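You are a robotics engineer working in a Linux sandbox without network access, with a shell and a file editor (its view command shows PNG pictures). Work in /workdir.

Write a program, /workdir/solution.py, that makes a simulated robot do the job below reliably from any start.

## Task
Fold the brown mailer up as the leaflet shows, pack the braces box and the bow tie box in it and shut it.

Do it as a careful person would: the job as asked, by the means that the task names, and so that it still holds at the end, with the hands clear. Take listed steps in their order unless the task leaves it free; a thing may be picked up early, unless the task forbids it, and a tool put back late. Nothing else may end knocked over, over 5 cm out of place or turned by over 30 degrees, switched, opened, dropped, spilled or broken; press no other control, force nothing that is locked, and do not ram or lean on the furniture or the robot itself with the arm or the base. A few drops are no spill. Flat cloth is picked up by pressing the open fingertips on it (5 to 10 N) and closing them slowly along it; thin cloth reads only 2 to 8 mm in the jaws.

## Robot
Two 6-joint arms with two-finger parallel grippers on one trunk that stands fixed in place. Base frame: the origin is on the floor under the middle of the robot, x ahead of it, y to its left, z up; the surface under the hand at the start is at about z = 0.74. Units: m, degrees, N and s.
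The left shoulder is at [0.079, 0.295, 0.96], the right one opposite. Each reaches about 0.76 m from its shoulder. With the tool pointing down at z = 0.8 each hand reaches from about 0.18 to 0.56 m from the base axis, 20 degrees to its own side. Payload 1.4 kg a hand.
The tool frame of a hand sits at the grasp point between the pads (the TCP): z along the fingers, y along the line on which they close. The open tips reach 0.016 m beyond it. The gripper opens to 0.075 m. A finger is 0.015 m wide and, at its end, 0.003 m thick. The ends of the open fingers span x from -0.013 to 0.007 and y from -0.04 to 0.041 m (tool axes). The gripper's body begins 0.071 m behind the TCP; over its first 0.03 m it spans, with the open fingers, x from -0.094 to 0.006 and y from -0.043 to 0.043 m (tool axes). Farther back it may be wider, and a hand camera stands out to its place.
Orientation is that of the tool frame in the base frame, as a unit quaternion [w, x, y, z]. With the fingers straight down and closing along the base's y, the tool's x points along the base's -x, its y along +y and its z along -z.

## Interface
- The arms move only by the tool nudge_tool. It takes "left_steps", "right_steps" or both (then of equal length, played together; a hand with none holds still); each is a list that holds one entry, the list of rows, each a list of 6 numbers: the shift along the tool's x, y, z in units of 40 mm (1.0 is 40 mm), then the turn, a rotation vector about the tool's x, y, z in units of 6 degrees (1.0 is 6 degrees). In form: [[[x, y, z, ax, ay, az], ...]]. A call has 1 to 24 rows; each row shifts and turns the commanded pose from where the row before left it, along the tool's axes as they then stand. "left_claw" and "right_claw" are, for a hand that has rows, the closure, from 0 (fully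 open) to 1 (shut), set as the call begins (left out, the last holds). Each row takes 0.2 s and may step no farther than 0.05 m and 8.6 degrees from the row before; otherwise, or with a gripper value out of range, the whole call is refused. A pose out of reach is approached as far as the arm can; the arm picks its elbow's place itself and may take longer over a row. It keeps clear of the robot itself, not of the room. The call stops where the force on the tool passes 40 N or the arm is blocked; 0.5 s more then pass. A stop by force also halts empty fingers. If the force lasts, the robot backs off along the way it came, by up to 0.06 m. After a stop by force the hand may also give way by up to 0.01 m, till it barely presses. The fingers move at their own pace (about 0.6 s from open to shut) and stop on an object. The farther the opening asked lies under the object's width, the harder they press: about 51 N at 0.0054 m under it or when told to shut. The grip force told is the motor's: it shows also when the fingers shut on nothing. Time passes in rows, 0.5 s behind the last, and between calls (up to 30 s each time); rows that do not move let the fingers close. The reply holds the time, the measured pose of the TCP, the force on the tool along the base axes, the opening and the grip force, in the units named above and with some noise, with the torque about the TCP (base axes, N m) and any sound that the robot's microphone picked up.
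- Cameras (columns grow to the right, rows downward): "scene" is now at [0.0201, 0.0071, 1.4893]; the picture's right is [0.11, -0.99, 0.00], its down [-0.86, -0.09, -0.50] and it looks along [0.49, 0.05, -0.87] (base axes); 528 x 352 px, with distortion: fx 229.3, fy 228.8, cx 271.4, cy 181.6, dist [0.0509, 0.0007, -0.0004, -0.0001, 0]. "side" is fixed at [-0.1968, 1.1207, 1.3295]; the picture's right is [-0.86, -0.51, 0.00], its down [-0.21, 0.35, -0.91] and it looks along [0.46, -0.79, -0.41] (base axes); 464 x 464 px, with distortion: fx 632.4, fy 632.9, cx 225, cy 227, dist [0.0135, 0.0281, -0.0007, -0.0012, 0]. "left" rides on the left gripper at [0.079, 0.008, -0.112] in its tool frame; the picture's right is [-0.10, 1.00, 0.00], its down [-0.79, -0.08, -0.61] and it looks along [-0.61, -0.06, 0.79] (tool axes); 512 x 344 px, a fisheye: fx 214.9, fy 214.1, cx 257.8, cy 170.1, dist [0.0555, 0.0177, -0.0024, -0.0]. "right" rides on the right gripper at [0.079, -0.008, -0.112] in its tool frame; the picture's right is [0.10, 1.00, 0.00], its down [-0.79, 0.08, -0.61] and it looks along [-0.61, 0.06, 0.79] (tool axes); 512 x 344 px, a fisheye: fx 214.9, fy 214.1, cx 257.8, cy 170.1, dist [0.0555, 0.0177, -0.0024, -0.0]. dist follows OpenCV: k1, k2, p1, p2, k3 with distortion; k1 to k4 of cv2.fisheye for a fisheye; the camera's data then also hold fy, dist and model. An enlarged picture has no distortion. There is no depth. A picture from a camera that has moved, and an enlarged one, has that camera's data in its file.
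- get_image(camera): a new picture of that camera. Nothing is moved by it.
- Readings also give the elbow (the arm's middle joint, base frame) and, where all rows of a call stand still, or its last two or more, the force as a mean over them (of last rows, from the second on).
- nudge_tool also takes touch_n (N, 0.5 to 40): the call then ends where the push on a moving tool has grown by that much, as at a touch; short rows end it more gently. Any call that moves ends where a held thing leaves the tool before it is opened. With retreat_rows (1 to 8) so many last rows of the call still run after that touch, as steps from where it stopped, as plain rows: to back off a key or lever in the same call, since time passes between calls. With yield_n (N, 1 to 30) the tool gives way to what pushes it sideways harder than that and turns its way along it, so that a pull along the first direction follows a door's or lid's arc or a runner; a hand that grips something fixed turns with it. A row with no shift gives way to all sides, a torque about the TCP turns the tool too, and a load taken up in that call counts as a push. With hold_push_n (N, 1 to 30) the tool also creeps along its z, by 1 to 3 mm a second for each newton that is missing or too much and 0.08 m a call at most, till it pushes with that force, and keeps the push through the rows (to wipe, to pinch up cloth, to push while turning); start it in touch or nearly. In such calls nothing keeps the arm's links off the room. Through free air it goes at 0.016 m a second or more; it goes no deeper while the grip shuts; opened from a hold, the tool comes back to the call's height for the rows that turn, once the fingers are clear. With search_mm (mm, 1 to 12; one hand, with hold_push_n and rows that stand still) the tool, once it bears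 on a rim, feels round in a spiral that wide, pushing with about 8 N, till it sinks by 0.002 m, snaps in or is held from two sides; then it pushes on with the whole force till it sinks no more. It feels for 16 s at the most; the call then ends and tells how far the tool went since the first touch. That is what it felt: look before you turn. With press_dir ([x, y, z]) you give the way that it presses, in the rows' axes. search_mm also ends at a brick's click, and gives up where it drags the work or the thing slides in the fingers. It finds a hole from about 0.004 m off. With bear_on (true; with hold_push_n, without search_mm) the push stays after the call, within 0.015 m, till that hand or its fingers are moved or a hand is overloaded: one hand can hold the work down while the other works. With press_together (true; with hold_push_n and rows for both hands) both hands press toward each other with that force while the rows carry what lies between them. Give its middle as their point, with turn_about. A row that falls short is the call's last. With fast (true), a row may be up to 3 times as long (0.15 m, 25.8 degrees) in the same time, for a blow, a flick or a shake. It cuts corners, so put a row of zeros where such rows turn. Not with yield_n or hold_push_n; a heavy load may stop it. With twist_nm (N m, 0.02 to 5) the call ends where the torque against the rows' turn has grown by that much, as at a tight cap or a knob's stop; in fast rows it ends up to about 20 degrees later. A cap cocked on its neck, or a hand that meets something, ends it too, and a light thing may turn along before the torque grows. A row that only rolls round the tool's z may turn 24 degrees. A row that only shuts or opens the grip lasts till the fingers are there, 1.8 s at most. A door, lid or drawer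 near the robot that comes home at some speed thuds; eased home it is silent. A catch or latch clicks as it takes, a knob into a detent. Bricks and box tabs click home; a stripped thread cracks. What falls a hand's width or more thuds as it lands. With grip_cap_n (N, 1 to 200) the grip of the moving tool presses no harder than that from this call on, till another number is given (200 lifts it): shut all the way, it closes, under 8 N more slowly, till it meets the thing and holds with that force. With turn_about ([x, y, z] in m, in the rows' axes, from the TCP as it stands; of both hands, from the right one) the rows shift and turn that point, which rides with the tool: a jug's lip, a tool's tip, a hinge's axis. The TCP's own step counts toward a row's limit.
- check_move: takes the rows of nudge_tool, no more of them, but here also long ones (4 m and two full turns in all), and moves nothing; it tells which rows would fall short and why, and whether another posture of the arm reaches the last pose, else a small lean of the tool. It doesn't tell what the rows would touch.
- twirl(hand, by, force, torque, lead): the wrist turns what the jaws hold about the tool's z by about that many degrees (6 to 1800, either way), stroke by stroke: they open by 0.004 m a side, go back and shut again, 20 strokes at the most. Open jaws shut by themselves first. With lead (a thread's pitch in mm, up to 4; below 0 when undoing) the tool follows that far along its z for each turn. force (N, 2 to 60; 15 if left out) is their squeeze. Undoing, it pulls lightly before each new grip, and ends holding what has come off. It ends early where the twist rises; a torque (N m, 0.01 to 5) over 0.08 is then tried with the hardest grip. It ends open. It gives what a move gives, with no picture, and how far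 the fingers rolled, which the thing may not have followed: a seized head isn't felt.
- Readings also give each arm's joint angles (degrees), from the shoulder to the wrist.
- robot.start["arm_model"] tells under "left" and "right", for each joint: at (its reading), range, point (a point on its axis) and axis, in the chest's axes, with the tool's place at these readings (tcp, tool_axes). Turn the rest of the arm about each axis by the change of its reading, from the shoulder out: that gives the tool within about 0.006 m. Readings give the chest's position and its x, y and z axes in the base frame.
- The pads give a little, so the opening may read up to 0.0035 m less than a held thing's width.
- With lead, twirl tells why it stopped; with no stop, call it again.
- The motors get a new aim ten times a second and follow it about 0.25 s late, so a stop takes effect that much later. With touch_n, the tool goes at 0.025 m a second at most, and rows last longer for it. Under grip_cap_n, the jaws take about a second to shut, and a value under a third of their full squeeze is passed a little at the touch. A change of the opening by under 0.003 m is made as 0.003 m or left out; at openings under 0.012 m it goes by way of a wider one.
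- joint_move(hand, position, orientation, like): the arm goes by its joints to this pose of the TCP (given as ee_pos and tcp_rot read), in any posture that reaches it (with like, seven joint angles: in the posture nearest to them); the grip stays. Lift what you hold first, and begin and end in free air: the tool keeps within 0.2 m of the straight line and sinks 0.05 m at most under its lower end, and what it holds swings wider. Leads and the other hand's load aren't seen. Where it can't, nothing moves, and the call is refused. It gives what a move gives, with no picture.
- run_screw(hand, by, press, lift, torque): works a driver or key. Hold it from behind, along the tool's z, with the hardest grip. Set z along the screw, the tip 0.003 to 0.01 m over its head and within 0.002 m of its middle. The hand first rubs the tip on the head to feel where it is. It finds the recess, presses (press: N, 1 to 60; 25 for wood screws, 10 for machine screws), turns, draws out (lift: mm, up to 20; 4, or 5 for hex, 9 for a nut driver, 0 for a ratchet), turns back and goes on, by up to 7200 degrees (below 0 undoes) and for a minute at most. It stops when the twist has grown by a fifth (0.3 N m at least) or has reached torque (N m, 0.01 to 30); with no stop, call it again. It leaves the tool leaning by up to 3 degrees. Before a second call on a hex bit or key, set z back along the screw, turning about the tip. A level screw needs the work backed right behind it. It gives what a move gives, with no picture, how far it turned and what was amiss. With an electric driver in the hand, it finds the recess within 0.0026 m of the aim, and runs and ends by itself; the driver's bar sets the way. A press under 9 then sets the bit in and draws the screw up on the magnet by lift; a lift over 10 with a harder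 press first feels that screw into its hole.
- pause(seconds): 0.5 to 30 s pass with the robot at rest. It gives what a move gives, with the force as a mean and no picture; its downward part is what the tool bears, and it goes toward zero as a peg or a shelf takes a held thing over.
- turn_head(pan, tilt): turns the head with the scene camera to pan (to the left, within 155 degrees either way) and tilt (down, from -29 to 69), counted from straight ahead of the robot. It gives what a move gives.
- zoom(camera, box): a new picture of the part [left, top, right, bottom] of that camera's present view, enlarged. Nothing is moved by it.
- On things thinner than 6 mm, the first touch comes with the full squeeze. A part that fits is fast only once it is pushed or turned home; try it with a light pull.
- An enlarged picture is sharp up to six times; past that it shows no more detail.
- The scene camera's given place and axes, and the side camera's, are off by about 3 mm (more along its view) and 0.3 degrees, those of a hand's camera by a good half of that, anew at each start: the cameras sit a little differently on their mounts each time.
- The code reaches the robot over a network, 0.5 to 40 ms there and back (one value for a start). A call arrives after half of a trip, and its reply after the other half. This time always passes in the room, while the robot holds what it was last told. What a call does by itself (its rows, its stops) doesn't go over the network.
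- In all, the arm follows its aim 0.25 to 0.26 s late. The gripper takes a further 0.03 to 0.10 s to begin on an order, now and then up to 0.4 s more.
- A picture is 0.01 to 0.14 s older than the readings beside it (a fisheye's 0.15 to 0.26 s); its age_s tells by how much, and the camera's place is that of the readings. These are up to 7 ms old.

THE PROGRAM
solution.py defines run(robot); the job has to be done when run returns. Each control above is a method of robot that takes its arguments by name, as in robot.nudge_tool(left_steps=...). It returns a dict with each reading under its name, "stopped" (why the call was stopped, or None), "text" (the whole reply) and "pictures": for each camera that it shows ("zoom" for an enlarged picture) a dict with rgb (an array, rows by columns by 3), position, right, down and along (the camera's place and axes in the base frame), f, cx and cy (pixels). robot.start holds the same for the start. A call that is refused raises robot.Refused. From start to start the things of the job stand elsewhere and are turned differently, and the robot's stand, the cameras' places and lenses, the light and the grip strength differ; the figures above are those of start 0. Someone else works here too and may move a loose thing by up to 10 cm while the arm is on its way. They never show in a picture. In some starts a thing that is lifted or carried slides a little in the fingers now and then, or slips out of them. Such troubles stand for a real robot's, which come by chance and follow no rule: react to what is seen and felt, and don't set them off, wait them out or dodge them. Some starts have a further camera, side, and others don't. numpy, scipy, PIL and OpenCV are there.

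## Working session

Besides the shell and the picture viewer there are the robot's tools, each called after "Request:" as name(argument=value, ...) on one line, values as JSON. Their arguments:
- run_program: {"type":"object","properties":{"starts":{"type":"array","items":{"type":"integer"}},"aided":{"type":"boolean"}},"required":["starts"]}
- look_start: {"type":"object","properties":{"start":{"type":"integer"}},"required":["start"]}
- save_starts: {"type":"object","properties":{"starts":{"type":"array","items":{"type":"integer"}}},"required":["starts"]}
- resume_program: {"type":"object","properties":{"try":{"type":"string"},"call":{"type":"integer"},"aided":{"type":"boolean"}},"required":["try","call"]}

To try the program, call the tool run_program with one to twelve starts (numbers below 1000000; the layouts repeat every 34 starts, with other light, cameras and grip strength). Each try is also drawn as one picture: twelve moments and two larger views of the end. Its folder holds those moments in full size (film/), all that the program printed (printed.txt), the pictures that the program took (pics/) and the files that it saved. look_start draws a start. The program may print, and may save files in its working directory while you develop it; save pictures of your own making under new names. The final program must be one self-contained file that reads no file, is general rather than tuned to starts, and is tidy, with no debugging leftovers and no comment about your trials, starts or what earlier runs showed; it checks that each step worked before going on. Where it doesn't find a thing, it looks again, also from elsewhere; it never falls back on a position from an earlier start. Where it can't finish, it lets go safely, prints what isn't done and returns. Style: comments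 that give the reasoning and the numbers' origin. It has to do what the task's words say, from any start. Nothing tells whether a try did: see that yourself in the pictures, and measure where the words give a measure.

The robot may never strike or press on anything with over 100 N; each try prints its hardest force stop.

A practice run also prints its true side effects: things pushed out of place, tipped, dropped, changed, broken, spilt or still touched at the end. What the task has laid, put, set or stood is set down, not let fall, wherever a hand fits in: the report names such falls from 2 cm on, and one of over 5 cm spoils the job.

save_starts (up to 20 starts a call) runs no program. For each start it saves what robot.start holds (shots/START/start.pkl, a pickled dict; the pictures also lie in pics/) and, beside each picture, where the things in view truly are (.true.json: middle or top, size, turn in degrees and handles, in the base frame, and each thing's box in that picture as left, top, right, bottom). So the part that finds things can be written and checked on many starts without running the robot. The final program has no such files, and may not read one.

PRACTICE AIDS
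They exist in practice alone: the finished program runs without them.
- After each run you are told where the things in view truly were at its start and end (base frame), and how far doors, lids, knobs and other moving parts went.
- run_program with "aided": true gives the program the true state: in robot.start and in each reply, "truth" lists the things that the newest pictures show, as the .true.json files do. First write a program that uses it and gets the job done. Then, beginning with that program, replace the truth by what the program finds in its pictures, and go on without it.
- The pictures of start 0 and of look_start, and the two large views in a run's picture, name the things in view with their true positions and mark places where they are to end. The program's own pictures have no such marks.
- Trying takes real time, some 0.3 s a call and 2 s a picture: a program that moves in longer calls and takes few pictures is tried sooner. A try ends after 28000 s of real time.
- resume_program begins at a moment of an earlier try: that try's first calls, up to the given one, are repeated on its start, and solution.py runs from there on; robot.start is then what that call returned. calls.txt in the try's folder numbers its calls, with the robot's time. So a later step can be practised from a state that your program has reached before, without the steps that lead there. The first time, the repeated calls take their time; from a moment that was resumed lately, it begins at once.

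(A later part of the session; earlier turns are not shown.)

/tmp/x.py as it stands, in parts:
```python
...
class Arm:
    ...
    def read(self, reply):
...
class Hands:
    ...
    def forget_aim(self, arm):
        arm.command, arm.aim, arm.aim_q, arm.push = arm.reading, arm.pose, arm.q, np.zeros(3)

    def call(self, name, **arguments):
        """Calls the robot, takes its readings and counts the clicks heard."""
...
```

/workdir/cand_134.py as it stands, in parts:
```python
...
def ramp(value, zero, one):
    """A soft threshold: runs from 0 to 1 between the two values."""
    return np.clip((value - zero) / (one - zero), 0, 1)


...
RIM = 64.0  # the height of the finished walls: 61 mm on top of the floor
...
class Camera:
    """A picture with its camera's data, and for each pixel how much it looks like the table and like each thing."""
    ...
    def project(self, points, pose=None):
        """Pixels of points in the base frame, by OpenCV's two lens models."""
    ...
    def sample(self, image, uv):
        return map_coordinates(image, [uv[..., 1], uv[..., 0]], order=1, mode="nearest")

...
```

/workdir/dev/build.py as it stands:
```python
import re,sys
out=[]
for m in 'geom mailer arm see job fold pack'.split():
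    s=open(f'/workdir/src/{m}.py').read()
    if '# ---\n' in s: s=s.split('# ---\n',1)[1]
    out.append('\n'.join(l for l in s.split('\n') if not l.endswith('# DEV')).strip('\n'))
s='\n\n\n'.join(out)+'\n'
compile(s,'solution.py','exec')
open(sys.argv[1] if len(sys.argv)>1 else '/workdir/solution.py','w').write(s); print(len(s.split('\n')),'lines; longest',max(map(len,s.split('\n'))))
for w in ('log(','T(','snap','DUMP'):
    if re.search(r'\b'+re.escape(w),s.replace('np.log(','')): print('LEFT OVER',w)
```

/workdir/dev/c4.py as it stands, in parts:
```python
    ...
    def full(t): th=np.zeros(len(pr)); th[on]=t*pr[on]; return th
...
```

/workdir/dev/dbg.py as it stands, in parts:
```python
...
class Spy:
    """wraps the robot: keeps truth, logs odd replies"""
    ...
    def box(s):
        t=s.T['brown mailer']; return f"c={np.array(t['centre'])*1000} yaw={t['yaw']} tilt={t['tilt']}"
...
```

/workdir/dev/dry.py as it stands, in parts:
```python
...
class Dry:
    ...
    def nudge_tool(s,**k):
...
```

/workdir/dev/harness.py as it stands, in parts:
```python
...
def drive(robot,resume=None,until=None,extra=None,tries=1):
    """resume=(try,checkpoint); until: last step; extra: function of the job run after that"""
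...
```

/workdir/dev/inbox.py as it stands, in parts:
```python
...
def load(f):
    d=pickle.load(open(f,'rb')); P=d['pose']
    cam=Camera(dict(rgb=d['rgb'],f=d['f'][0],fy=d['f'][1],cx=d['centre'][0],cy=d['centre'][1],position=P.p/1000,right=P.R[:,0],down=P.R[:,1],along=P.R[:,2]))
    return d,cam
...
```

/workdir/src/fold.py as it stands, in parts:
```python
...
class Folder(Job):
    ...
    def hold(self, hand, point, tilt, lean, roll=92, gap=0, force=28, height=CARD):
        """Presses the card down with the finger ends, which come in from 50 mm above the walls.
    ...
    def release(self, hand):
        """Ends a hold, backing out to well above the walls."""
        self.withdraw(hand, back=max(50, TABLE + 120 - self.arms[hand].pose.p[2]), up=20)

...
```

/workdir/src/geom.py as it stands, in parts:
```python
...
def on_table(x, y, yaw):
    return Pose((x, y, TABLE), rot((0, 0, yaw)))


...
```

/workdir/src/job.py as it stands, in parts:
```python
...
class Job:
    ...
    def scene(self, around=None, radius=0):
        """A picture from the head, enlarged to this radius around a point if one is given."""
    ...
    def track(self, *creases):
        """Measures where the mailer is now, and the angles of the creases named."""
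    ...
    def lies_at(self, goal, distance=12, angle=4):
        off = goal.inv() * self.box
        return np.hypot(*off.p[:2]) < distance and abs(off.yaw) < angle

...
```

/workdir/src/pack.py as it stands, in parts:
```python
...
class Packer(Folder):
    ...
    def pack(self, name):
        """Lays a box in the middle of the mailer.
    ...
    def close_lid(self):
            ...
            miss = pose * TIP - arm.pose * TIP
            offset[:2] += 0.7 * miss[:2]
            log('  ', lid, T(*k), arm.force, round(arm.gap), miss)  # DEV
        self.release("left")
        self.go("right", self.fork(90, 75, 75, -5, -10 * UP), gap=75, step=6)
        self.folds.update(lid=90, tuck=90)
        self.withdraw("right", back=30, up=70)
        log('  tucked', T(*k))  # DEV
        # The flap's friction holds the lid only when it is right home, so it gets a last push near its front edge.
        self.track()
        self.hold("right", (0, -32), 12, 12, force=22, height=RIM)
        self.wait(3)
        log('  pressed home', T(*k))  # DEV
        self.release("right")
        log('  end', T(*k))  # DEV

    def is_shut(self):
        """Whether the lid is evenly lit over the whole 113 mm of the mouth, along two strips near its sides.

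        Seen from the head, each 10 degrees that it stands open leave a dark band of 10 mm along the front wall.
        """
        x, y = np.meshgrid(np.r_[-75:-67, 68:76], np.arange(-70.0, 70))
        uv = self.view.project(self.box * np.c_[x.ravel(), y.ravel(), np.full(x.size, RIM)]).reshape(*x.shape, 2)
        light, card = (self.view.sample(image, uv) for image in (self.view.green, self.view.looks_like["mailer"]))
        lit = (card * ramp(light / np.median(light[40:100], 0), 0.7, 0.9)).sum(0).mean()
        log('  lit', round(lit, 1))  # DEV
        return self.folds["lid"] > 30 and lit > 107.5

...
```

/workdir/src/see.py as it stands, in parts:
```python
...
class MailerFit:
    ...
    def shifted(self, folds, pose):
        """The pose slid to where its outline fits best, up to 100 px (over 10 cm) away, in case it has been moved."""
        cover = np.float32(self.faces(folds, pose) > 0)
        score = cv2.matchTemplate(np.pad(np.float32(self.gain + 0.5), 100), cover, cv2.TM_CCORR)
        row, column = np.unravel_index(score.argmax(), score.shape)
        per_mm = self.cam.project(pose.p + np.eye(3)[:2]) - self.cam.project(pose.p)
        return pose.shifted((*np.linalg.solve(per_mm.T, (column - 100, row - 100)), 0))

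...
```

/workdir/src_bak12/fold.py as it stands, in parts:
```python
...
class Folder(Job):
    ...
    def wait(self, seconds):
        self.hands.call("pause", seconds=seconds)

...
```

Request:
resume_program(try="135_start112", call=661, aided=true)

```text
start 112: the program ran to its end; ended at 1124 s after 42 calls; force stops 0; side effects: none; picture: runs/140_start112/film.png
truly, at the start (base frame, m): brown mailer middle [0.464, 0.006, 0.741], turned -58.0 degrees; braces box middle [0.47, -0.401, 0.749], turned 28.0 degrees; brown mailer inside top [0.468, 0.008, 0.743], turned -58.0 degrees; bow tie box middle [0.655, 0.305, 0.749], turned 65.0 degrees; brown mailer front wall middle [0.391, -0.039, 0.741], turned to 0.0 degrees (shut 90.0, open 0.0); brown mailer right front ear middle [0.452, -0.136, 0.741], turned to -0.0 degrees (shut 90.0, open 0.0); brown mailer left front ear middle [0.331, 0.059, 0.741], turned to -0.0 degrees (shut 90.0, open 0.0); brown mailer right outer wall middle [0.53, -0.099, 0.741], turned to -0.0 degrees (shut 90.0, open 0.0); brown mailer right wall top middle [0.548, -0.128, 0.741], turned to 0.0 degrees (shut 90.0, open 0.0); brown mailer right inner wall middle [0.565, -0.156, 0.741], turned to 0.0 degrees (shut 90.0, open 0.0); brown mailer left outer wall middle [0.399, 0.112, 0.741], turned to -0.0 degrees (shut 90.0, open 0.0); brown mailer left inner wall middle [0.363, 0.169, 0.741], turned to 0.0 degrees (shut 90.0, open 0.0); brown mailer left wall top middle [0.381, 0.14, 0.741], turned to 0.0 degrees (shut 90.0, open 0.0); brown mailer back wall middle [0.538, 0.052, 0.741], turned to -0.0 degrees (shut 90.0, open 0.0); brown mailer right back ear middle [0.598, -0.046, 0.741], turned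 to 0.0 degrees (shut 90.0, open 0.0); brown mailer left back ear middle [0.476, 0.149, 0.741], turned to 0.0 degrees (shut 90.0, open 0.0)
truly, at the end (base frame, m): brown mailer middle [0.373, 0.003, 0.741], turned -91.0 degrees; brown mailer lid middle [0.373, 0.003, 0.801], turned to 91.0 degrees (shut 90.0, open 0.0); brown mailer tuck flap middle [0.319, 0.004, 0.772], turned to 88.6 degrees (shut 90.0, open 0.0); brown mailer front wall middle [0.316, 0.004, 0.772], turned to 89.5 degrees (shut 90.0, open 0.0); brown mailer right wall top middle [0.371, -0.087, 0.803], turned to 89.7 degrees (shut 90.0, open 0.0); brown mailer right lid wing middle [0.372, -0.077, 0.778], turned to 93.8 degrees (shut 90.0, open 0.0); brown mailer right front ear middle [0.339, -0.086, 0.771], turned to 89.5 degrees (shut 90.0, open 0.0); brown mailer left wall top middle [0.374, 0.093, 0.803], turned to 83.6 degrees (shut 90.0, open 0.0); brown mailer right inner wall middle [0.371, -0.083, 0.773], turned to 89.6 degrees (shut 90.0, open 0.0); brown mailer right outer wall middle [0.371, -0.09, 0.772], turned to 89.5 degrees (shut 90.0, open 0.0); brown mailer left lid wing middle [0.375, 0.083, 0.778], turned to 94.5 degrees (shut 90.0, open 0.0); brown mailer left inner wall middle [0.374, 0.09, 0.773], turned to 95.7 degrees (shut 90.0, open 0.0); brown mailer back wall middle [0.429, 0.002, 0.772], turned to 90.9 degrees (shut 90.0, open 0.0); brown mailer left outer wall middle [0.374, 0.097, 0.772], turned to 89.6 degrees (shut 90.0, open 0.0)
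truly, parts that move: brown mailer front wall turns from 90 (shut) to 0 (open) degrees: 0 at the start, 0 to 89.5 on the way, 89.5 at the end; brown mailer right front ear turns from 90 (shut) to 0 (open) degrees: -0 at the start, -0 to 89.5 on the way, 89.5 at the end; brown mailer left front ear turns from 90 (shut) to 0 (open) degrees: -0 at the start, -0 to -0 on the way, -0 at the end; brown mailer right outer wall turns from 90 (shut) to 0 (open) degrees: -0 at the start, -0 to 89.5 on the way, 89.5 at the end; brown mailer right wall top turns from 90 (shut) to 0 (open) degrees: 0 at the start, 0 to 89.8 on the way, 89.7 at the end; brown mailer right inner wall turns from 90 (shut) to 0 (open) degrees: 0 at the start, 0 to 89.6 on the way, 89.6 at the end; brown mailer left outer wall turns from 90 (shut) to 0 (open) degrees: -0 at the start, -0 to 89.6 on the way, 89.6 at the end; brown mailer left inner wall turns from 90 (shut) to 0 (open) degrees: 0 at the start, 0 to 95.7 on the way, 95.7 at the end
1039.1 30 20.9 [91.5, 88.1, 89.4, 91.0, 94.6, 93.8] -> [91.3, 88.3, 89.4]
1046.0 1 25.4 [91.5, 88.1, 89.4, 91.0, 94.6, 93.8] -> [79.2, 98.5, 89.4]
1052.8 1 25.1 [91.5, 88.1, 89.4, 91.0, 94.6, 93.8] -> [85.7, 93.6, 89.4]
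1059.7 1 24.2 [91.5, 88.1, 89.4, 91.0, 94.6, 93.8] -> [90.0, 89.6, 89.4]
1095.6 30 24.0 [91.5, 88.1, 89.5, 91.0, 94.5, 93.8] -> [90.8, 88.8, 89.5]
1102.5 1 25.8 [91.5, 88.1, 89.5, 91.0, 94.5, 93.8] -> [90.8, 88.8, 89.5]
1109.3 1 22.5 [91.5, 88.1, 89.5, 91.0, 94.5, 93.8] -> [91.0, 88.6, 89.5]
1116.2 1 22.8 [91.5, 88.1, 89.5, 91.0, 94.5, 93.8] -> [91.0, 88.6, 89.5]
```

```bash
cd /workdir && W=150 dev/S 133 'track.*(tuck|w)=' | grep -E "^\[|tuck=" | sed 's/.*t0\] *//' | tr '\n' ' ' | cut -c1-1200; echo; sed -n 879,890p cand_134.py; sed -n 933,940p cand_134.py; sed -n 1647,1675p cand_134.py; cat > /tmp/lit.py <<'E'
import sys,glob,pickle; sys.path[:0]=['/workdir/src']
from pack import *
out=[]
for d in sorted(glob.glob('/workdir/runs/1[123]*_start*')):
    for f in sorted(glob.glob(d+'/d_*.pkl'))[-2:]:
        try: D=pickle.load(open(f,'rb'))
        except Exception as e: continue
        a=D['angles'].get('lid')
        if D['folds'].get('lid',0)>60: out.append((f,a,D['folds']['lid'],D['angles'].get('tuck')))
print(len(out)); print(sorted((round(a or 0,1)) for f,a,b,c in out))
E
python3 /tmp/lit.py; sed -n 444,467p cand_134.py; sed -n 941,957p cand_134.py
```

```text
[95] close call 639 t 990   tuck=87/84 [96] close call 593 t 930   tuck=87/86 [97] close call 649 t 986   tuck=87/86 [98] close call 598 t 918   tuck=87/86 [99] close call 650 t 973   tuck=87/84 [100] close call 603 t 953   tuck=87/85 [101] close call 650 t 1005   tuck=87/85 [102] close call 643 t 974   tuck=87/84 [103] close call 659 t 1004   tuck=87/84 [104] close call 629 t 958   tuck=87/86 [105] close call 626 t 938   tuck=87/85 [106] close call 634 t 981   tuck=87/85 

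    def scene(self, around=None, radius=0):
        """A picture from the head, enlarged to this radius around a point if one is given."""
        if around is None:
            self.wide = cam = Camera(self.hands.call("get_image", camera="scene")["pictures"]["scene"])
        else:
            (u, v), (rows, columns) = self.wide.project(around)[0], self.wide.green.shape
            r = radius * self.wide.f[0] / np.linalg.norm(around - self.wide.pose.p)
            window = np.clip([u - 1.3 * r, v - r, u + 1.3 * r, v + r], 0, [columns, rows] * 2)
            cam = Camera(self.hands.call("zoom", camera="scene", box=window.tolist())["pictures"]["zoom"])
        cam.pose = self.scene_error * cam.pose
        return cam

    def track(self, *creases):
        """Measures where the mailer is now, and the angles of the creases named."""
        self.view = cam = self.scene(self.box * (0, 50, 30), 250)
        ranges = {c: next(r for name, r in CREASE_RANGES.items() if c.endswith(name)) for c in creases
                  if not ("wall" in c and c.split()[0] in self.locked)}
        self.box, angles = MailerFit(cam, self.near, self.far).measure(self.folds, self.box, ranges)
        self.folds.update(angles)

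    def fold_tuck(self):
        """Pinches the tuck flap from above and aside, and turns it to 146 degrees.

        The lid swings back by 80 degrees meanwhile, so the wrist has to turn by only 66, and it stays 45 degrees
        back, which leaves the mouth free for packing.
        """
        def pinch(lid, tuck):
            frame = self.box * panel_poses({"back": 89, "lid": lid, "tuck": tuck})["tuck"]
            R = frame.R @ axes((-cos(54), -sin(54), 0), (sin(54), -cos(54), 0))
            return Pose(frame * (10, 227.2 + 33, CARD / 2) - R @ TIP, R)

        self.grip_side("left")
        self.approach("right", (pinch(0, 0), np.zeros(3)), gap=40, back=60, up=20)
        self.go("right", pinch(0, 0), gap=0, grip_cap_n=200)
        if not self.pinches("right"):
            raise Stopped("the fingers missed the tuck flap")
        self.go("right", *[pinch(-80 * ramp(a, 0, 110), a) for a in np.linspace(12, 146, 12)], step=10)
        self.wait(7)
        self.go("right", pinch(-70, 125), pinch(-58, 105), pinch(-45, 85), step=10)
        self.go("right", pinch(-45, 85), gap=24)
        self.folds.update(lid=-45, tuck=85)
        self.withdraw("right", back=60, up=20)
        self.let_go_wall("left")


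# ---------------------------------------------------------------- Packing, shutting and the order of the work

TRIES = 4

96
[65.6, 72.2, 72.3, 72.3, 72.7, 72.9, 72.9, 72.9, 72.9, 73.0, 73.1, 73.2, 73.2, 73.2, 73.4, 73.4, 73.5, 73.5, 73.5, 73.5, 73.6, 73.7, 73.7, 73.7, 73.8, 74.0, 74.1, 74.1, 74.2, 74.2, 74.3, 74.5, 74.6, 75.1, 75.4, 75.8, 75.8, 76.2, 76.3, 76.6, 76.7, 78.0, 78.1, 87.8, 89.5, 89.6, 89.7, 89.8, 90.9, 91.0, 91.0, 91.0, 91.1, 91.1, 91.2, 91.2, 91.2, 91.2, 91.2, 91.2, 91.2, 91.2, 91.2, 91.2, 91.2, 91.2, 91.2, 91.2, 91.2, 91.2, 91.2, 91.2, 91.2, 91.2, 91.2, 91.2, 91.2, 91.2, 91.2, 91.2, 91.2, 91.2, 91.2, 91.2, 91.2, 91.2, 91.2, 91.2, 91.2, 91.2, 91.2, 91.2, 91.2, 91.2, 91.2, 91.2]
class Camera:
    """A picture with its camera's data, and for each pixel how much it looks like the table and like each thing."""

    def __init__(self, picture):
        self.rgb, self.model, self.dist = picture["rgb"], picture.get("model"), picture.get("dist")
        self.f = vec(picture["f"], picture.get("fy", picture["f"]))
        self.centre = vec(picture["cx"], picture["cy"])
        self.pose = Pose(1000 * np.asarray(picture["position"]),
                         square_up(np.c_[picture["right"], picture["down"], picture["along"]]))
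        smooth = blur(self.rgb.astype(np.float32), 0.7) + 2
        red, self.green, blue = smooth.transpose(2, 0, 1)
        self.green_red, self.blue_red, blue_green = self.green / red, blue / red, blue / self.green
        # Ratios of channels do not change with the light. Green to red is about 0.5 on the table, 0.8 on the
        # card and 1.0 on white; blue to green is 0.7 on the card, 0.9 on white and 1.4 on the blue box.
        reddish = ramp(self.green_red, 0.68, 0.58)
        # Upright card is tinged red by the table, but stays yellower than it: by 0.3 in this measure.
        yellow = np.log(self.green_red) / 4 - np.log(blue_green)
        card = ramp(yellow - np.average(yellow, weights=reddish + 1e-6), 0.11, 0.21)
        self.table = reddish * (1 - card)
        bright = ramp(self.green / np.average(self.green, weights=self.table + 1e-6), 1.1, 1.5)
        self.looks_like = {"mailer": card,
                           "braces box": (1 - reddish) * (1 - card) * ramp(blue_green, 0.78, 0.85) * bright,
                           "bow tie box": (1 - reddish) * ramp(blue_green, 1.02, 1.15)}

    def survey(self):
        """Finds the blank, the goods and the free part of the table, from its front edge to the leaflet."""
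        self.rest()
        self.look_ahead()
        self.box = self.locate("mailer", mailer_shape({}))
        for name in GOODS:
            self.find_goods(name)
        cam = self.wide
        things = [cam.cover(mailer_shape({}), self.box)] + [cam.cover(goods_shape(n), p) for n, p in self.goods.items()]
        free = cam.plan(np.maximum(cam.table, cv2.dilate(sum(things), np.ones((7, 7)))), TABLE) > 0.5
        self.free = cv2.morphologyEx(free.astype(np.uint8), cv2.MORPH_OPEN, np.ones((5, 5)))
        # Percentiles, since the blank may overhang the edge, and the leaflet takes up only part of the blank's width.
        x, y = PLAN.transpose(2, 0, 1)
        self.near = np.percentile(np.where(self.free, x, 1000).min(0)[abs(y[0]) < 400], 70)
        self.far = np.percentile(np.where(self.free, x, 0).max(0)[abs(y[0]) < 260], 10)
        self.track()
```

```bash
cd /workdir && cat > solution.py <<'E'
import sys; sys.path[:0]=['/workdir/dev']
from harness import *
def run(robot): drive(robot,tries=4,until='recal')
E
```

```text
(no output)
```

Request:
run_program(starts=[112], aided=true)

```text
start 112: the program ran to its end; ended at 138 s after 149 calls; force stops 0; side effects: none; picture: runs/141_start112/film.png
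truly, at the start (base frame, m): brown mailer middle [0.464, 0.006, 0.741], turned -58.0 degrees; braces box middle [0.47, -0.401, 0.749], turned 28.0 degrees; brown mailer inside top [0.468, 0.008, 0.743], turned -58.0 degrees; bow tie box middle [0.655, 0.305, 0.749], turned 65.0 degrees; brown mailer front wall middle [0.391, -0.039, 0.741], turned to 0.0 degrees (shut 90.0, open 0.0); brown mailer right front ear middle [0.452, -0.136, 0.741], turned to -0.0 degrees (shut 90.0, open 0.0); brown mailer left front ear middle [0.331, 0.059, 0.741], turned to -0.0 degrees (shut 90.0, open 0.0); brown mailer right outer wall middle [0.53, -0.099, 0.741], turned to -0.0 degrees (shut 90.0, open 0.0); brown mailer right wall top middle [0.548, -0.128, 0.741], turned to 0.0 degrees (shut 90.0, open 0.0); brown mailer right inner wall middle [0.565, -0.156, 0.741], turned to 0.0 degrees (shut 90.0, open 0.0); brown mailer left outer wall middle [0.399, 0.112, 0.741], turned to -0.0 degrees (shut 90.0, open 0.0); brown mailer left inner wall middle [0.363, 0.169, 0.741], turned to 0.0 degrees (shut 90.0, open 0.0); brown mailer left wall top middle [0.381, 0.14, 0.741], turned to 0.0 degrees (shut 90.0, open 0.0); brown mailer back wall middle [0.538, 0.052, 0.741], turned to -0.0 degrees (shut 90.0, open 0.0); brown mailer right back ear middle [0.598, -0.046, 0.741], turned to 0.0 degrees (shut 90.0, open 0.0); brown mailer left back ear middle [0.476, 0.149, 0.741], turned to 0.0 degrees (shut 90.0, open 0.0)
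truly, at the end (base frame, m): brown mailer middle [0.404, -0.017, 0.742], turned -91.0 degrees; braces box middle [0.47, -0.401, 0.749], turned 28.0 degrees; brown mailer inside top [0.408, -0.018, 0.743], turned -91.0 degrees; bow tie box middle [0.474, 0.363, 0.749], turned 0.0 degrees; brown mailer right inner wall middle [0.399, -0.209, 0.742], turned to -0.0 degrees (shut 90.0, open 0.0); brown mailer left inner wall middle [0.408, 0.174, 0.742], turned to 0.0 degrees (shut 90.0, open 0.0); brown mailer right wall top middle [0.4, -0.175, 0.742], turned to 0.4 degrees (shut 90.0, open 0.0); brown mailer right front ear middle [0.315, -0.13, 0.742], turned to 0.0 degrees (shut 90.0, open 0.0); brown mailer left wall top middle [0.407, 0.14, 0.742], turned to -0.0 degrees (shut 90.0, open 0.0); brown mailer right outer wall middle [0.401, -0.141, 0.742], turned to -0.0 degrees (shut 90.0, open 0.0); brown mailer left front ear middle [0.321, 0.099, 0.742], turned to 0.0 degrees (shut 90.0, open 0.0); brown mailer left outer wall middle [0.407, 0.106, 0.742], turned to 0.0 degrees (shut 90.0, open 0.0)
truly, parts that move: brown mailer front wall turns from 90 (shut) to 0 (open) degrees: 0 at the start, 0 to 0.1 on the way, 0.1 at the end; brown mailer right front ear turns from 90 (shut) to 0 (open) degrees: -0 at the start, -0 to -0 on the way, 0 at the end; brown mailer left front ear turns from 90 (shut) to 0 (open) degrees: -0 at the start, -0 to -0 on the way, 0 at the end; brown mailer right outer wall turns from 90 (shut) to 0 (open) degrees: -0 at the start, -0 to -0 on the way, -0 at the end; brown mailer right wall top turns from 90 (shut) to 0 (open) degrees: 0 at the start, 0 to 0.4 on the way, 0.4 at the end; brown mailer right inner wall turns from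 90 (shut) to 0 (open) degrees: 0 at the start, 0 to 0 on the way, -0 at the end; brown mailer left outer wall turns from 90 (shut) to 0 (open) degrees: -0 at the start, -0 to -0 on the way, 0 at the end; brown mailer left inner wall turns from 90 (shut) to 0 (open) degrees: 0 at the start, 0 to 0.1 on the way, 0 at the end
```

```bash
cd /workdir && cat > solution.py <<'E'
import numpy as np, cv2
from scipy.spatial.transform import Rotation
def run(robot):
    r=robot.pause(seconds=0.5)
    w,x,y,z=r['right_tcp_rot']; R=Rotation.from_quat([x,y,z,w]).as_matrix()
    up=R.T@np.array([0,0,1.]); X=R.T@np.array([1.,0,0]); back=np.array([0,0,-1.])
    def lid():
        T={t['name']:t for t in robot.get_image(camera='right')['truth']}
        return [T.get('brown mailer '+n,{}).get('now') for n in ('lid','front wall','back wall')]+[round(T['brown mailer']['centre'][0]*1000)]
    def go(ds):
        for i in range(0,len(ds),24): q=robot.nudge_tool(right_steps=[[[*(d/40),0,0,0] for d in ds[i:i+24]]])
        return q
    for dx in (-10,10,-10,10,0,-6,6,-6,6,0,-10,10):
        q=go([X*dx/4]*4); a=lid()
        ds=[up*1.25-X*dx/16]*8+[back*25]*2
        go(ds); b=lid()
        print(round(q['time']),dx,q['right_ft_force'],a,'->',b)
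        tot=sum(ds)+X*dx; q=go([-tot*0.7/3]*3+[-tot*0.3/8]*8)
    go(ds)
E
```

```text
(no output)
```

Request:
resume_program(try="135_start112", call=661, aided=true)

```text
start 112: the program ran to its end; ended at 1091 s after 62 calls; force stops 0; side effects: none; picture: runs/142_start112/film.png
truly, at the start (base frame, m): brown mailer middle [0.464, 0.006, 0.741], turned -58.0 degrees; braces box middle [0.47, -0.401, 0.749], turned 28.0 degrees; brown mailer inside top [0.468, 0.008, 0.743], turned -58.0 degrees; bow tie box middle [0.655, 0.305, 0.749], turned 65.0 degrees; brown mailer front wall middle [0.391, -0.039, 0.741], turned to 0.0 degrees (shut 90.0, open 0.0); brown mailer right front ear middle [0.452, -0.136, 0.741], turned to -0.0 degrees (shut 90.0, open 0.0); brown mailer left front ear middle [0.331, 0.059, 0.741], turned to -0.0 degrees (shut 90.0, open 0.0); brown mailer right outer wall middle [0.53, -0.099, 0.741], turned to -0.0 degrees (shut 90.0, open 0.0); brown mailer right wall top middle [0.548, -0.128, 0.741], turned to 0.0 degrees (shut 90.0, open 0.0); brown mailer right inner wall middle [0.565, -0.156, 0.741], turned to 0.0 degrees (shut 90.0, open 0.0); brown mailer left outer wall middle [0.399, 0.112, 0.741], turned to -0.0 degrees (shut 90.0, open 0.0); brown mailer left inner wall middle [0.363, 0.169, 0.741], turned to 0.0 degrees (shut 90.0, open 0.0); brown mailer left wall top middle [0.381, 0.14, 0.741], turned to 0.0 degrees (shut 90.0, open 0.0); brown mailer back wall middle [0.538, 0.052, 0.741], turned to -0.0 degrees (shut 90.0, open 0.0); brown mailer right back ear middle [0.598, -0.046, 0.741], turned to 0.0 degrees (shut 90.0, open 0.0); brown mailer left back ear middle [0.476, 0.149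, 0.741], turned to 0.0 degrees (shut 90.0, open 0.0)
truly, at the end (base frame, m): brown mailer middle [0.37, 0.002, 0.741], turned -91.0 degrees; brown mailer lid middle [0.371, 0.002, 0.801], turned to 90.8 degrees (shut 90.0, open 0.0); brown mailer tuck flap middle [0.316, 0.003, 0.772], turned to 88.8 degrees (shut 90.0, open 0.0); brown mailer front wall middle [0.313, 0.003, 0.772], turned to 89.5 degrees (shut 90.0, open 0.0); brown mailer right wall top middle [0.369, -0.088, 0.803], turned to 89.7 degrees (shut 90.0, open 0.0); brown mailer right lid wing middle [0.37, -0.078, 0.778], turned to 93.8 degrees (shut 90.0, open 0.0); brown mailer right front ear middle [0.337, -0.087, 0.771], turned to 89.5 degrees (shut 90.0, open 0.0); brown mailer left wall top middle [0.371, 0.093, 0.803], turned to 83.6 degrees (shut 90.0, open 0.0); brown mailer right inner wall middle [0.369, -0.084, 0.773], turned to 89.6 degrees (shut 90.0, open 0.0); brown mailer right outer wall middle [0.369, -0.091, 0.772], turned to 89.5 degrees (shut 90.0, open 0.0); brown mailer left lid wing middle [0.372, 0.083, 0.778], turned to 94.5 degrees (shut 90.0, open 0.0); brown mailer left inner wall middle [0.371, 0.089, 0.773], turned to 95.7 degrees (shut 90.0, open 0.0); brown mailer back wall middle [0.426, 0.002, 0.772], turned to 90.9 degrees (shut 90.0, open 0.0); brown mailer left outer wall middle [0.371, 0.096, 0.772], turned to 89.6 degrees (shut 90.0, open 0.0)
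truly, parts that move: brown mailer front wall turns from 90 (shut) to 0 (open) degrees: 0 at the start, 0 to 89.5 on the way, 89.5 at the end; brown mailer right front ear turns from 90 (shut) to 0 (open) degrees: -0 at the start, -0 to 89.5 on the way, 89.5 at the end; brown mailer left front ear turns from 90 (shut) to 0 (open) degrees: -0 at the start, -0 to -0 on the way, -0 at the end; brown mailer right outer wall turns from 90 (shut) to 0 (open) degrees: -0 at the start, -0 to 89.5 on the way, 89.5 at the end; brown mailer right wall top turns from 90 (shut) to 0 (open) degrees: 0 at the start, 0 to 89.8 on the way, 89.7 at the end; brown mailer right inner wall turns from 90 (shut) to 0 (open) degrees: 0 at the start, 0 to 89.6 on the way, 89.6 at the end; brown mailer left outer wall turns from 90 (shut) to 0 (open) degrees: -0 at the start, -0 to 89.6 on the way, 89.6 at the end; brown mailer left inner wall turns from 90 (shut) to 0 (open) degrees: 0 at the start, 0 to 95.7 on the way, 95.7 at the end
1010 -10 [1.3, -0.1, 17.2] [91.4, 89.3, 91.0, 371] -> [91.0, 89.3, 91.1, 368]
1017 10 [-8.8, -0.4, 28.7] [91.5, 89.3, 91.0, 368] -> [79.4, 89.3, 90.9, 368]
1023 -10 [-0.8, -0.9, 21.3] [91.5, 89.4, 91.0, 368] -> [78.7, 89.4, 90.9, 368]
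1030 10 [-9.6, -0.4, 27.3] [91.5, 89.4, 91.0, 369] -> [79.0, 89.4, 90.9, 369]
1037 0 [-6.2, -3.1, 24.2] [91.5, 89.4, 91.0, 369] -> [84.9, 89.4, 90.9, 369]
1043 -6 [-1.8, -1.3, 24.4] [91.5, 89.4, 91.0, 369] -> [84.9, 89.4, 90.9, 369]
1050 6 [-7.8, -1.1, 27.7] [91.5, 89.4, 91.0, 370] -> [84.9, 89.4, 90.9, 370]
1057 -6 [-1.8, -0.7, 23.0] [91.5, 89.4, 91.0, 370] -> [90.6, 89.4, 90.9, 370]
1064 6 [-6.9, -0.8, 25.0] [91.5, 89.4, 91.0, 370] -> [90.3, 89.4, 90.9, 370]
1070 0 [-3.6, -1.1, 22.5] [91.5, 89.4, 91.0, 370] -> [90.5, 89.5, 90.9, 370]
1077 -10 [-0.5, -0.7, 20.3] [91.5, 89.5, 91.0, 370] -> [91.1, 89.5, 91.0, 370]
1084 10 [-9.3, -0.9, 27.7] [91.5, 89.5, 91.0, 370] -> [90.1, 89.5, 90.9, 370]
```

```bash
cd /workdir && sed -n 958,963p cand_134.py; sed -n 1384,1406p cand_134.py; sed -n 813,835p cand_134.py; grep -n "CREASE_RANGES =" -A4 cand_134.py; cat > /tmp/lit.py <<'E'
import sys,glob,pickle; sys.path[:0]=['/workdir/src']
from pack import *
def lit(view,box):
    x, y = np.meshgrid(np.r_[-75:-67, 68:76], np.arange(-70.0, 70))
    uv = view.project(box * np.c_[x.ravel(), y.ravel(), np.full(x.size, RIM)]).reshape(*x.shape, 2)
    light, card = (view.sample(image, uv) for image in (view.green, view.looks_like["mailer"]))
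    return (card * ramp(light / np.median(light[40:100], 0), 0.7, 0.9)).sum(0).mean()
out=[]
for d in sorted(glob.glob('/workdir/runs/1[0123]*_start*')):
    for f in sorted(glob.glob(d+'/d_*.pkl'))[-2:]:
        try: D=pickle.load(open(f,'rb'))
        except Exception as e: continue
        a=D['angles'].get('lid')
        if D['folds'].get('lid',0)>60 and a:
            c=Camera(dict(rgb=D['rgb'],f=D['f'][0],fy=D['f'][1],cx=D['centre'][0],cy=D['centre'][1],position=D['pose'].p/1000,right=D['pose'].R[:,0],down=D['pose'].R[:,1],along=D['pose'].R[:,2]))
            out.append((round(a,1),round(float(lit(c,D['box'])),1),round(D['folds']['lid'])))
out.sort()
print([o for o in out if 76<o[0]<91.05])
s=sorted(o[1] for o in out if o[0]>=91.05); print(len(s),s[:8],s[-3:])
s=sorted(o[1] for o in out if o[0]<=76); print(len(s),s[:3],s[-5:])
E
python3 /tmp/lit.py
```

```text
    def lies_at(self, goal, distance=12, angle=4):
        off = goal.inv() * self.box
        return np.hypot(*off.p[:2]) < distance and abs(off.yaw) < angle

    # ---- Calibrating

    def shift(self, hand, grip, goal):
        """Moves the mailer that is held at grip, lifted just enough to take that side off the table."""
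        end = goal * self.box.inv() * grip
        self.go(hand, grip, grip.shifted(3.5 * UP), end.shifted(3.5 * UP), end, step=10, turn=2)
        self.box = goal

    def bring(self, goal):
        """Carries the mailer to a working place by its right side, be that still a flap or a wall by now."""
        for _ in range(3):
            if self.lies_at(goal):
                return
            if "right" in self.locked:
                self.grip_side("right")
                self.shift("right", self.on_side_wall("right", 42, 0, -14, 48)[0], goal)
                self.let_go_wall("right")
            else:
                self.pinch_side("right")
                self.shift("right", self.on_flap("right", 0, 35)[0], goal)
                self.let_go_side("right")
            self.track()

    # ---- Front and back wall

class Job:
    """What is known of the table: the mailer's pose (box) and crease angles (folds), and the poses of the goods."""

    def __init__(self, robot):
        self.hands = Hands(robot)
        self.arms = self.hands.arms
        self.box, self.folds, self.locked, self.goods = None, {}, set(), {}
        self.free, self.near, self.far = None, 0, 0  # the free part of the table: its cells, and its extent along x
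        self.wide = self.view = None  # the head's last whole picture, and its last enlarged one of the mailer
        self.scene_error, self.series = Pose(), []

    # ---- Moving a hand

    def go(self, hand, *ways, gap=None, **options):
        return self.hands.move({hand: list(ways)}, gaps=None if gap is None else {hand: gap}, **options)

    def wait(self, seconds):
        self.hands.call("pause", seconds=seconds)

    def rest(self, *hands):
        """Takes hands out to the side, clear of the work and of the head's view of it."""
        for hand in hands or HANDS:
            self.hands.jump(hand, self.leaning(hand, vec(300, -440 * SIDE[hand], 1000), 20))
800:CREASE_RANGES = {"front": (0, 110), "back": (0, 110), "lid": (-70, 92), "tuck": (-10, 87), "ear": (-60, 110),
801-                 "wing": (-20, 94), "outer wall": (0, 100), "wall top": (0, 100), "inner wall": (0, 110)}
802-# How far ahead of the robot the floor's middle lies for each kind of work, with the lid away from the robot. The
803-# wrists reach behind the back wall only up to 380 mm and round the lid up to 400 mm, while work on the front wall
804-# needs 440 mm to keep them off the robot's own plate.
[(76.2, 97.1, 90), (76.3, 95.8, 90), (76.6, 97.5, 90), (76.7, 97.5, 90), (78.0, 98.1, 90), (78.1, 99.1, 90), (78.3, 99.6, 90), (87.8, 109.4, 90), (89.0, 112.0, 90), (89.5, 112.4, 90), (89.5, 112.7, 90), (89.6, 111.9, 90), (89.7, 112.1, 90), (89.8, 111.7, 90), (90.9, 112.0, 92), (91.0, 111.5, 92), (91.0, 111.6, 92), (91.0, 112.4, 92), (91.0, 113.1, 92)]
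70 [110.2, 110.4, 110.8, 110.9, 111.0, 111.1, 111.1, 111.2] [113.1, 113.2, 113.3]
61 [80.7, 81.3, 90.7] [95.2, 95.3, 95.5, 95.8, 96.9]
```

```bash
cd /workdir && python3 - <<'E'
import re
p='src/pack.py'; s=open(p).read()
old=s[s.index("        # The flap's friction holds the lid only"):s.index("    def is_shut")]
new='''        self.track()
        for seconds in (3, 30, 30):  # the longer a crease is held, the less it springs back
            self.push_home(seconds)
            if self.is_shut():
                return

    def push_home(self, seconds):
        """Presses the lid down near its front edge: only right home does it jam behind the front wall and stay shut.

        The finger also draws it against that wall, with half the 10 N at which the mailer would slide, and then
        leaves slowly, so that the lid cannot gather speed as it rebounds.
        """
        arm = self.arms["right"]
        self.hold("right", (0, -32), 12, 12, force=22, height=RIM)
        draw = self.box.R @ (0, -5, 0)
        self.go("right", (arm.aim, draw - 22 * UP))
        self.wait(seconds)
        self.go("right", (arm.aim, draw / 2), (arm.aim.shifted(10 * UP), draw / 2), step=2)
        self.release("right")
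        self.track("lid")

'''
s=s.replace(old,new).replace("lit > 107.5","lit > 108.5")
s=s.replace('''        Seen from the head, each 10 degrees that it stands open leave a dark band of 10 mm along the front wall.
''','''        Seen from the head, each degree that it stands open leaves a dark band of 1 mm along the front wall; blur takes 3 mm.
''')
open(p,'w').write(s)
p='src/fold.py'; s=open(p).read()
a='''            if self.lies_at(goal):
                return
            if "right" in self.locked:'''
assert a in s
s=s.replace(a,'''            if self.lies_at(goal) or self.folds.get("lid", 0) > 45:  # a lid that is down leaves no wall to take
                return
            if "right" in self.locked:''')
open(p,'w').write(s)
E
cat > dev/lid_stub.py <<'E'
import sys; sys.path[:0]=['/workdir/dev']
from harness import *
def run(robot):
    r=Spy(robot); builtins.log=log; builtins.R=r
    n,j=pickle.load(open('/workdir/runs/141_start112/ck_recal.pkl','rb')); j.hands.robot=r; builtins.J=j
    j.hands.call('pause',seconds=0.5)
    for a in j.arms.values(): j.hands.forget_aim(a)
    j.locked={'left','right'}
    j.folds={k:90 for k in PANELS if k!='floor'}
    j.scene(); j.box=on_table(371,3,-91); j.track('lid')
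    def state():
        T={t['name'][13:]:t for t in robot.get_image(camera='scene')['truth']}
        return T['left lid wing']['centre'][2],T['']['centre'][0],j.is_shut()
    print('before',state())
    for s in SECS:
        j.push_home(s); print(s,state(),round(r.last['time']))
E
(echo "SECS=[3,3,3,3]"; cat dev/lid_stub.py) > solution.py
```

```text
(no output)
```

Request:
resume_program(try="135_start112", call=664, aided=true)

```text
start 112: the program ran to its end; ended at 1082 s after 44 calls; force stops 0; side effects: none; picture: runs/143_start112/film.png
truly, at the start (base frame, m): brown mailer middle [0.464, 0.006, 0.741], turned -58.0 degrees; braces box middle [0.47, -0.401, 0.749], turned 28.0 degrees; brown mailer inside top [0.468, 0.008, 0.743], turned -58.0 degrees; bow tie box middle [0.655, 0.305, 0.749], turned 65.0 degrees; brown mailer front wall middle [0.391, -0.039, 0.741], turned to 0.0 degrees (shut 90.0, open 0.0); brown mailer right front ear middle [0.452, -0.136, 0.741], turned to -0.0 degrees (shut 90.0, open 0.0); brown mailer left front ear middle [0.331, 0.059, 0.741], turned to -0.0 degrees (shut 90.0, open 0.0); brown mailer right outer wall middle [0.53, -0.099, 0.741], turned to -0.0 degrees (shut 90.0, open 0.0); brown mailer right wall top middle [0.548, -0.128, 0.741], turned to 0.0 degrees (shut 90.0, open 0.0); brown mailer right inner wall middle [0.565, -0.156, 0.741], turned to 0.0 degrees (shut 90.0, open 0.0); brown mailer left outer wall middle [0.399, 0.112, 0.741], turned to -0.0 degrees (shut 90.0, open 0.0); brown mailer left inner wall middle [0.363, 0.169, 0.741], turned to 0.0 degrees (shut 90.0, open 0.0); brown mailer left wall top middle [0.381, 0.14, 0.741], turned to 0.0 degrees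 (shut 90.0, open 0.0); brown mailer back wall middle [0.538, 0.052, 0.741], turned to -0.0 degrees (shut 90.0, open 0.0); brown mailer right back ear middle [0.598, -0.046, 0.741], turned to 0.0 degrees (shut 90.0, open 0.0); brown mailer left back ear middle [0.476, 0.149, 0.741], turned to 0.0 degrees (shut 90.0, open 0.0)
truly, at the end (base frame, m): brown mailer left wall top middle [0.372, 0.093, 0.803], turned to 83.6 degrees (shut 90.0, open 0.0); brown mailer right wall top middle [0.369, -0.088, 0.803], turned to 89.8 degrees (shut 90.0, open 0.0); brown mailer left outer wall middle [0.372, 0.096, 0.772], turned to 89.6 degrees (shut 90.0, open 0.0); brown mailer left inner wall middle [0.372, 0.089, 0.773], turned to 95.7 degrees (shut 90.0, open 0.0); brown mailer left lid wing middle [0.373, 0.083, 0.778], turned to 94.6 degrees (shut 90.0, open 0.0); brown mailer right outer wall middle [0.369, -0.091, 0.772], turned to 89.5 degrees (shut 90.0, open 0.0); brown mailer right inner wall middle [0.37, -0.084, 0.773], turned to 89.6 degrees (shut 90.0, open 0.0); brown mailer right lid wing middle [0.37, -0.078, 0.778], turned to 93.8 degrees (shut 90.0, open 0.0)
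truly, parts that move: brown mailer front wall turns from 90 (shut) to 0 (open) degrees: 0 at the start, 0 to 89.3 on the way, 89.3 at the end; brown mailer right front ear turns from 90 (shut) to 0 (open) degrees: -0 at the start, -0 to 89.5 on the way, 89.5 at the end; brown mailer left front ear turns from 90 (shut) to 0 (open) degrees: -0 at the start, -0 to -0 on the way, -0 at the end; brown mailer right outer wall turns from 90 (shut) to 0 (open) degrees: -0 at the start, -0 to 89.5 on the way, 89.5 at the end; brown mailer right wall top turns from 90 (shut) to 0 (open) degrees: 0 at the start, 0 to 89.8 on the way, 89.8 at the end; brown mailer right inner wall turns from 90 (shut) to 0 (open) degrees: 0 at the start, 0 to 89.6 on the way, 89.6 at the end; brown mailer left outer wall turns from 90 (shut) to 0 (open) degrees: -0 at the start, -0 to 89.6 on the way, 89.6 at the end; brown mailer left inner wall turns from 90 (shut) to 0 (open) degrees: 0 at the start, 0 to 95.7 on the way, 95.7 at the end
before (0.791, 0.371, np.False_)
3 (0.778, 0.371, np.True_) 1030
3 (0.778, 0.371, np.True_) 1047
3 (0.778, 0.371, np.True_) 1064
3 (0.778, 0.371, np.True_) 1081
```

```bash
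cd /workdir && python3 dev/build.py && diff cand_134.py solution.py; cp solution.py cand_144.py; cp -r src src_bak16; python3 -m py_compile solution.py && awk 'length>125' solution.py | wc -l; awk '{ if (length>m) m=length } END {print m}' cand_134.py solution.py
```

```text
1918 lines; longest 127
1393c1393
<             if self.lies_at(goal):
---
>             if self.lies_at(goal) or self.folds.get("lid", 0) > 45:  # a lid that is down leaves no wall to take
1780d1779
<         # The flap's friction holds the lid only when it is right home, so it gets a last push near its front edge.
1781a1781,1792
>         for seconds in (3, 30, 30):  # the longer a crease is held, the less it springs back
>             self.push_home(seconds)
>             if self.is_shut():
>                 return
> 
>     def push_home(self, seconds):
>         """Presses the lid down near its front edge: only right home does it jam behind the front wall and stay shut.
> 
>         The finger also draws it against that wall, with half the 10 N at which the mailer would slide, and then
>         leaves slowly, so that the lid cannot gather speed as it rebounds.
>         """
>         arm = self.arms["right"]
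1783c1794,1797
<         self.wait(3)
---
>         draw = self.box.R @ (0, -5, 0)
>         self.go("right", (arm.aim, draw - 22 * UP))
>         self.wait(seconds)
>         self.go("right", (arm.aim, draw / 2), (arm.aim.shifted(10 * UP), draw / 2), step=2)
1784a1799
>         self.track("lid")
1789c1804
<         Seen from the head, each 10 degrees that it stands open leave a dark band of 10 mm along the front wall.
---
>         Seen from the head, each degree that it stands open leaves a dark band of 1 mm along the front wall; blur takes 3 mm.
1795c1810
<         return self.folds["lid"] > 30 and lit > 107.5
---
>         return self.folds["lid"] > 30 and lit > 108.5
2
127
```

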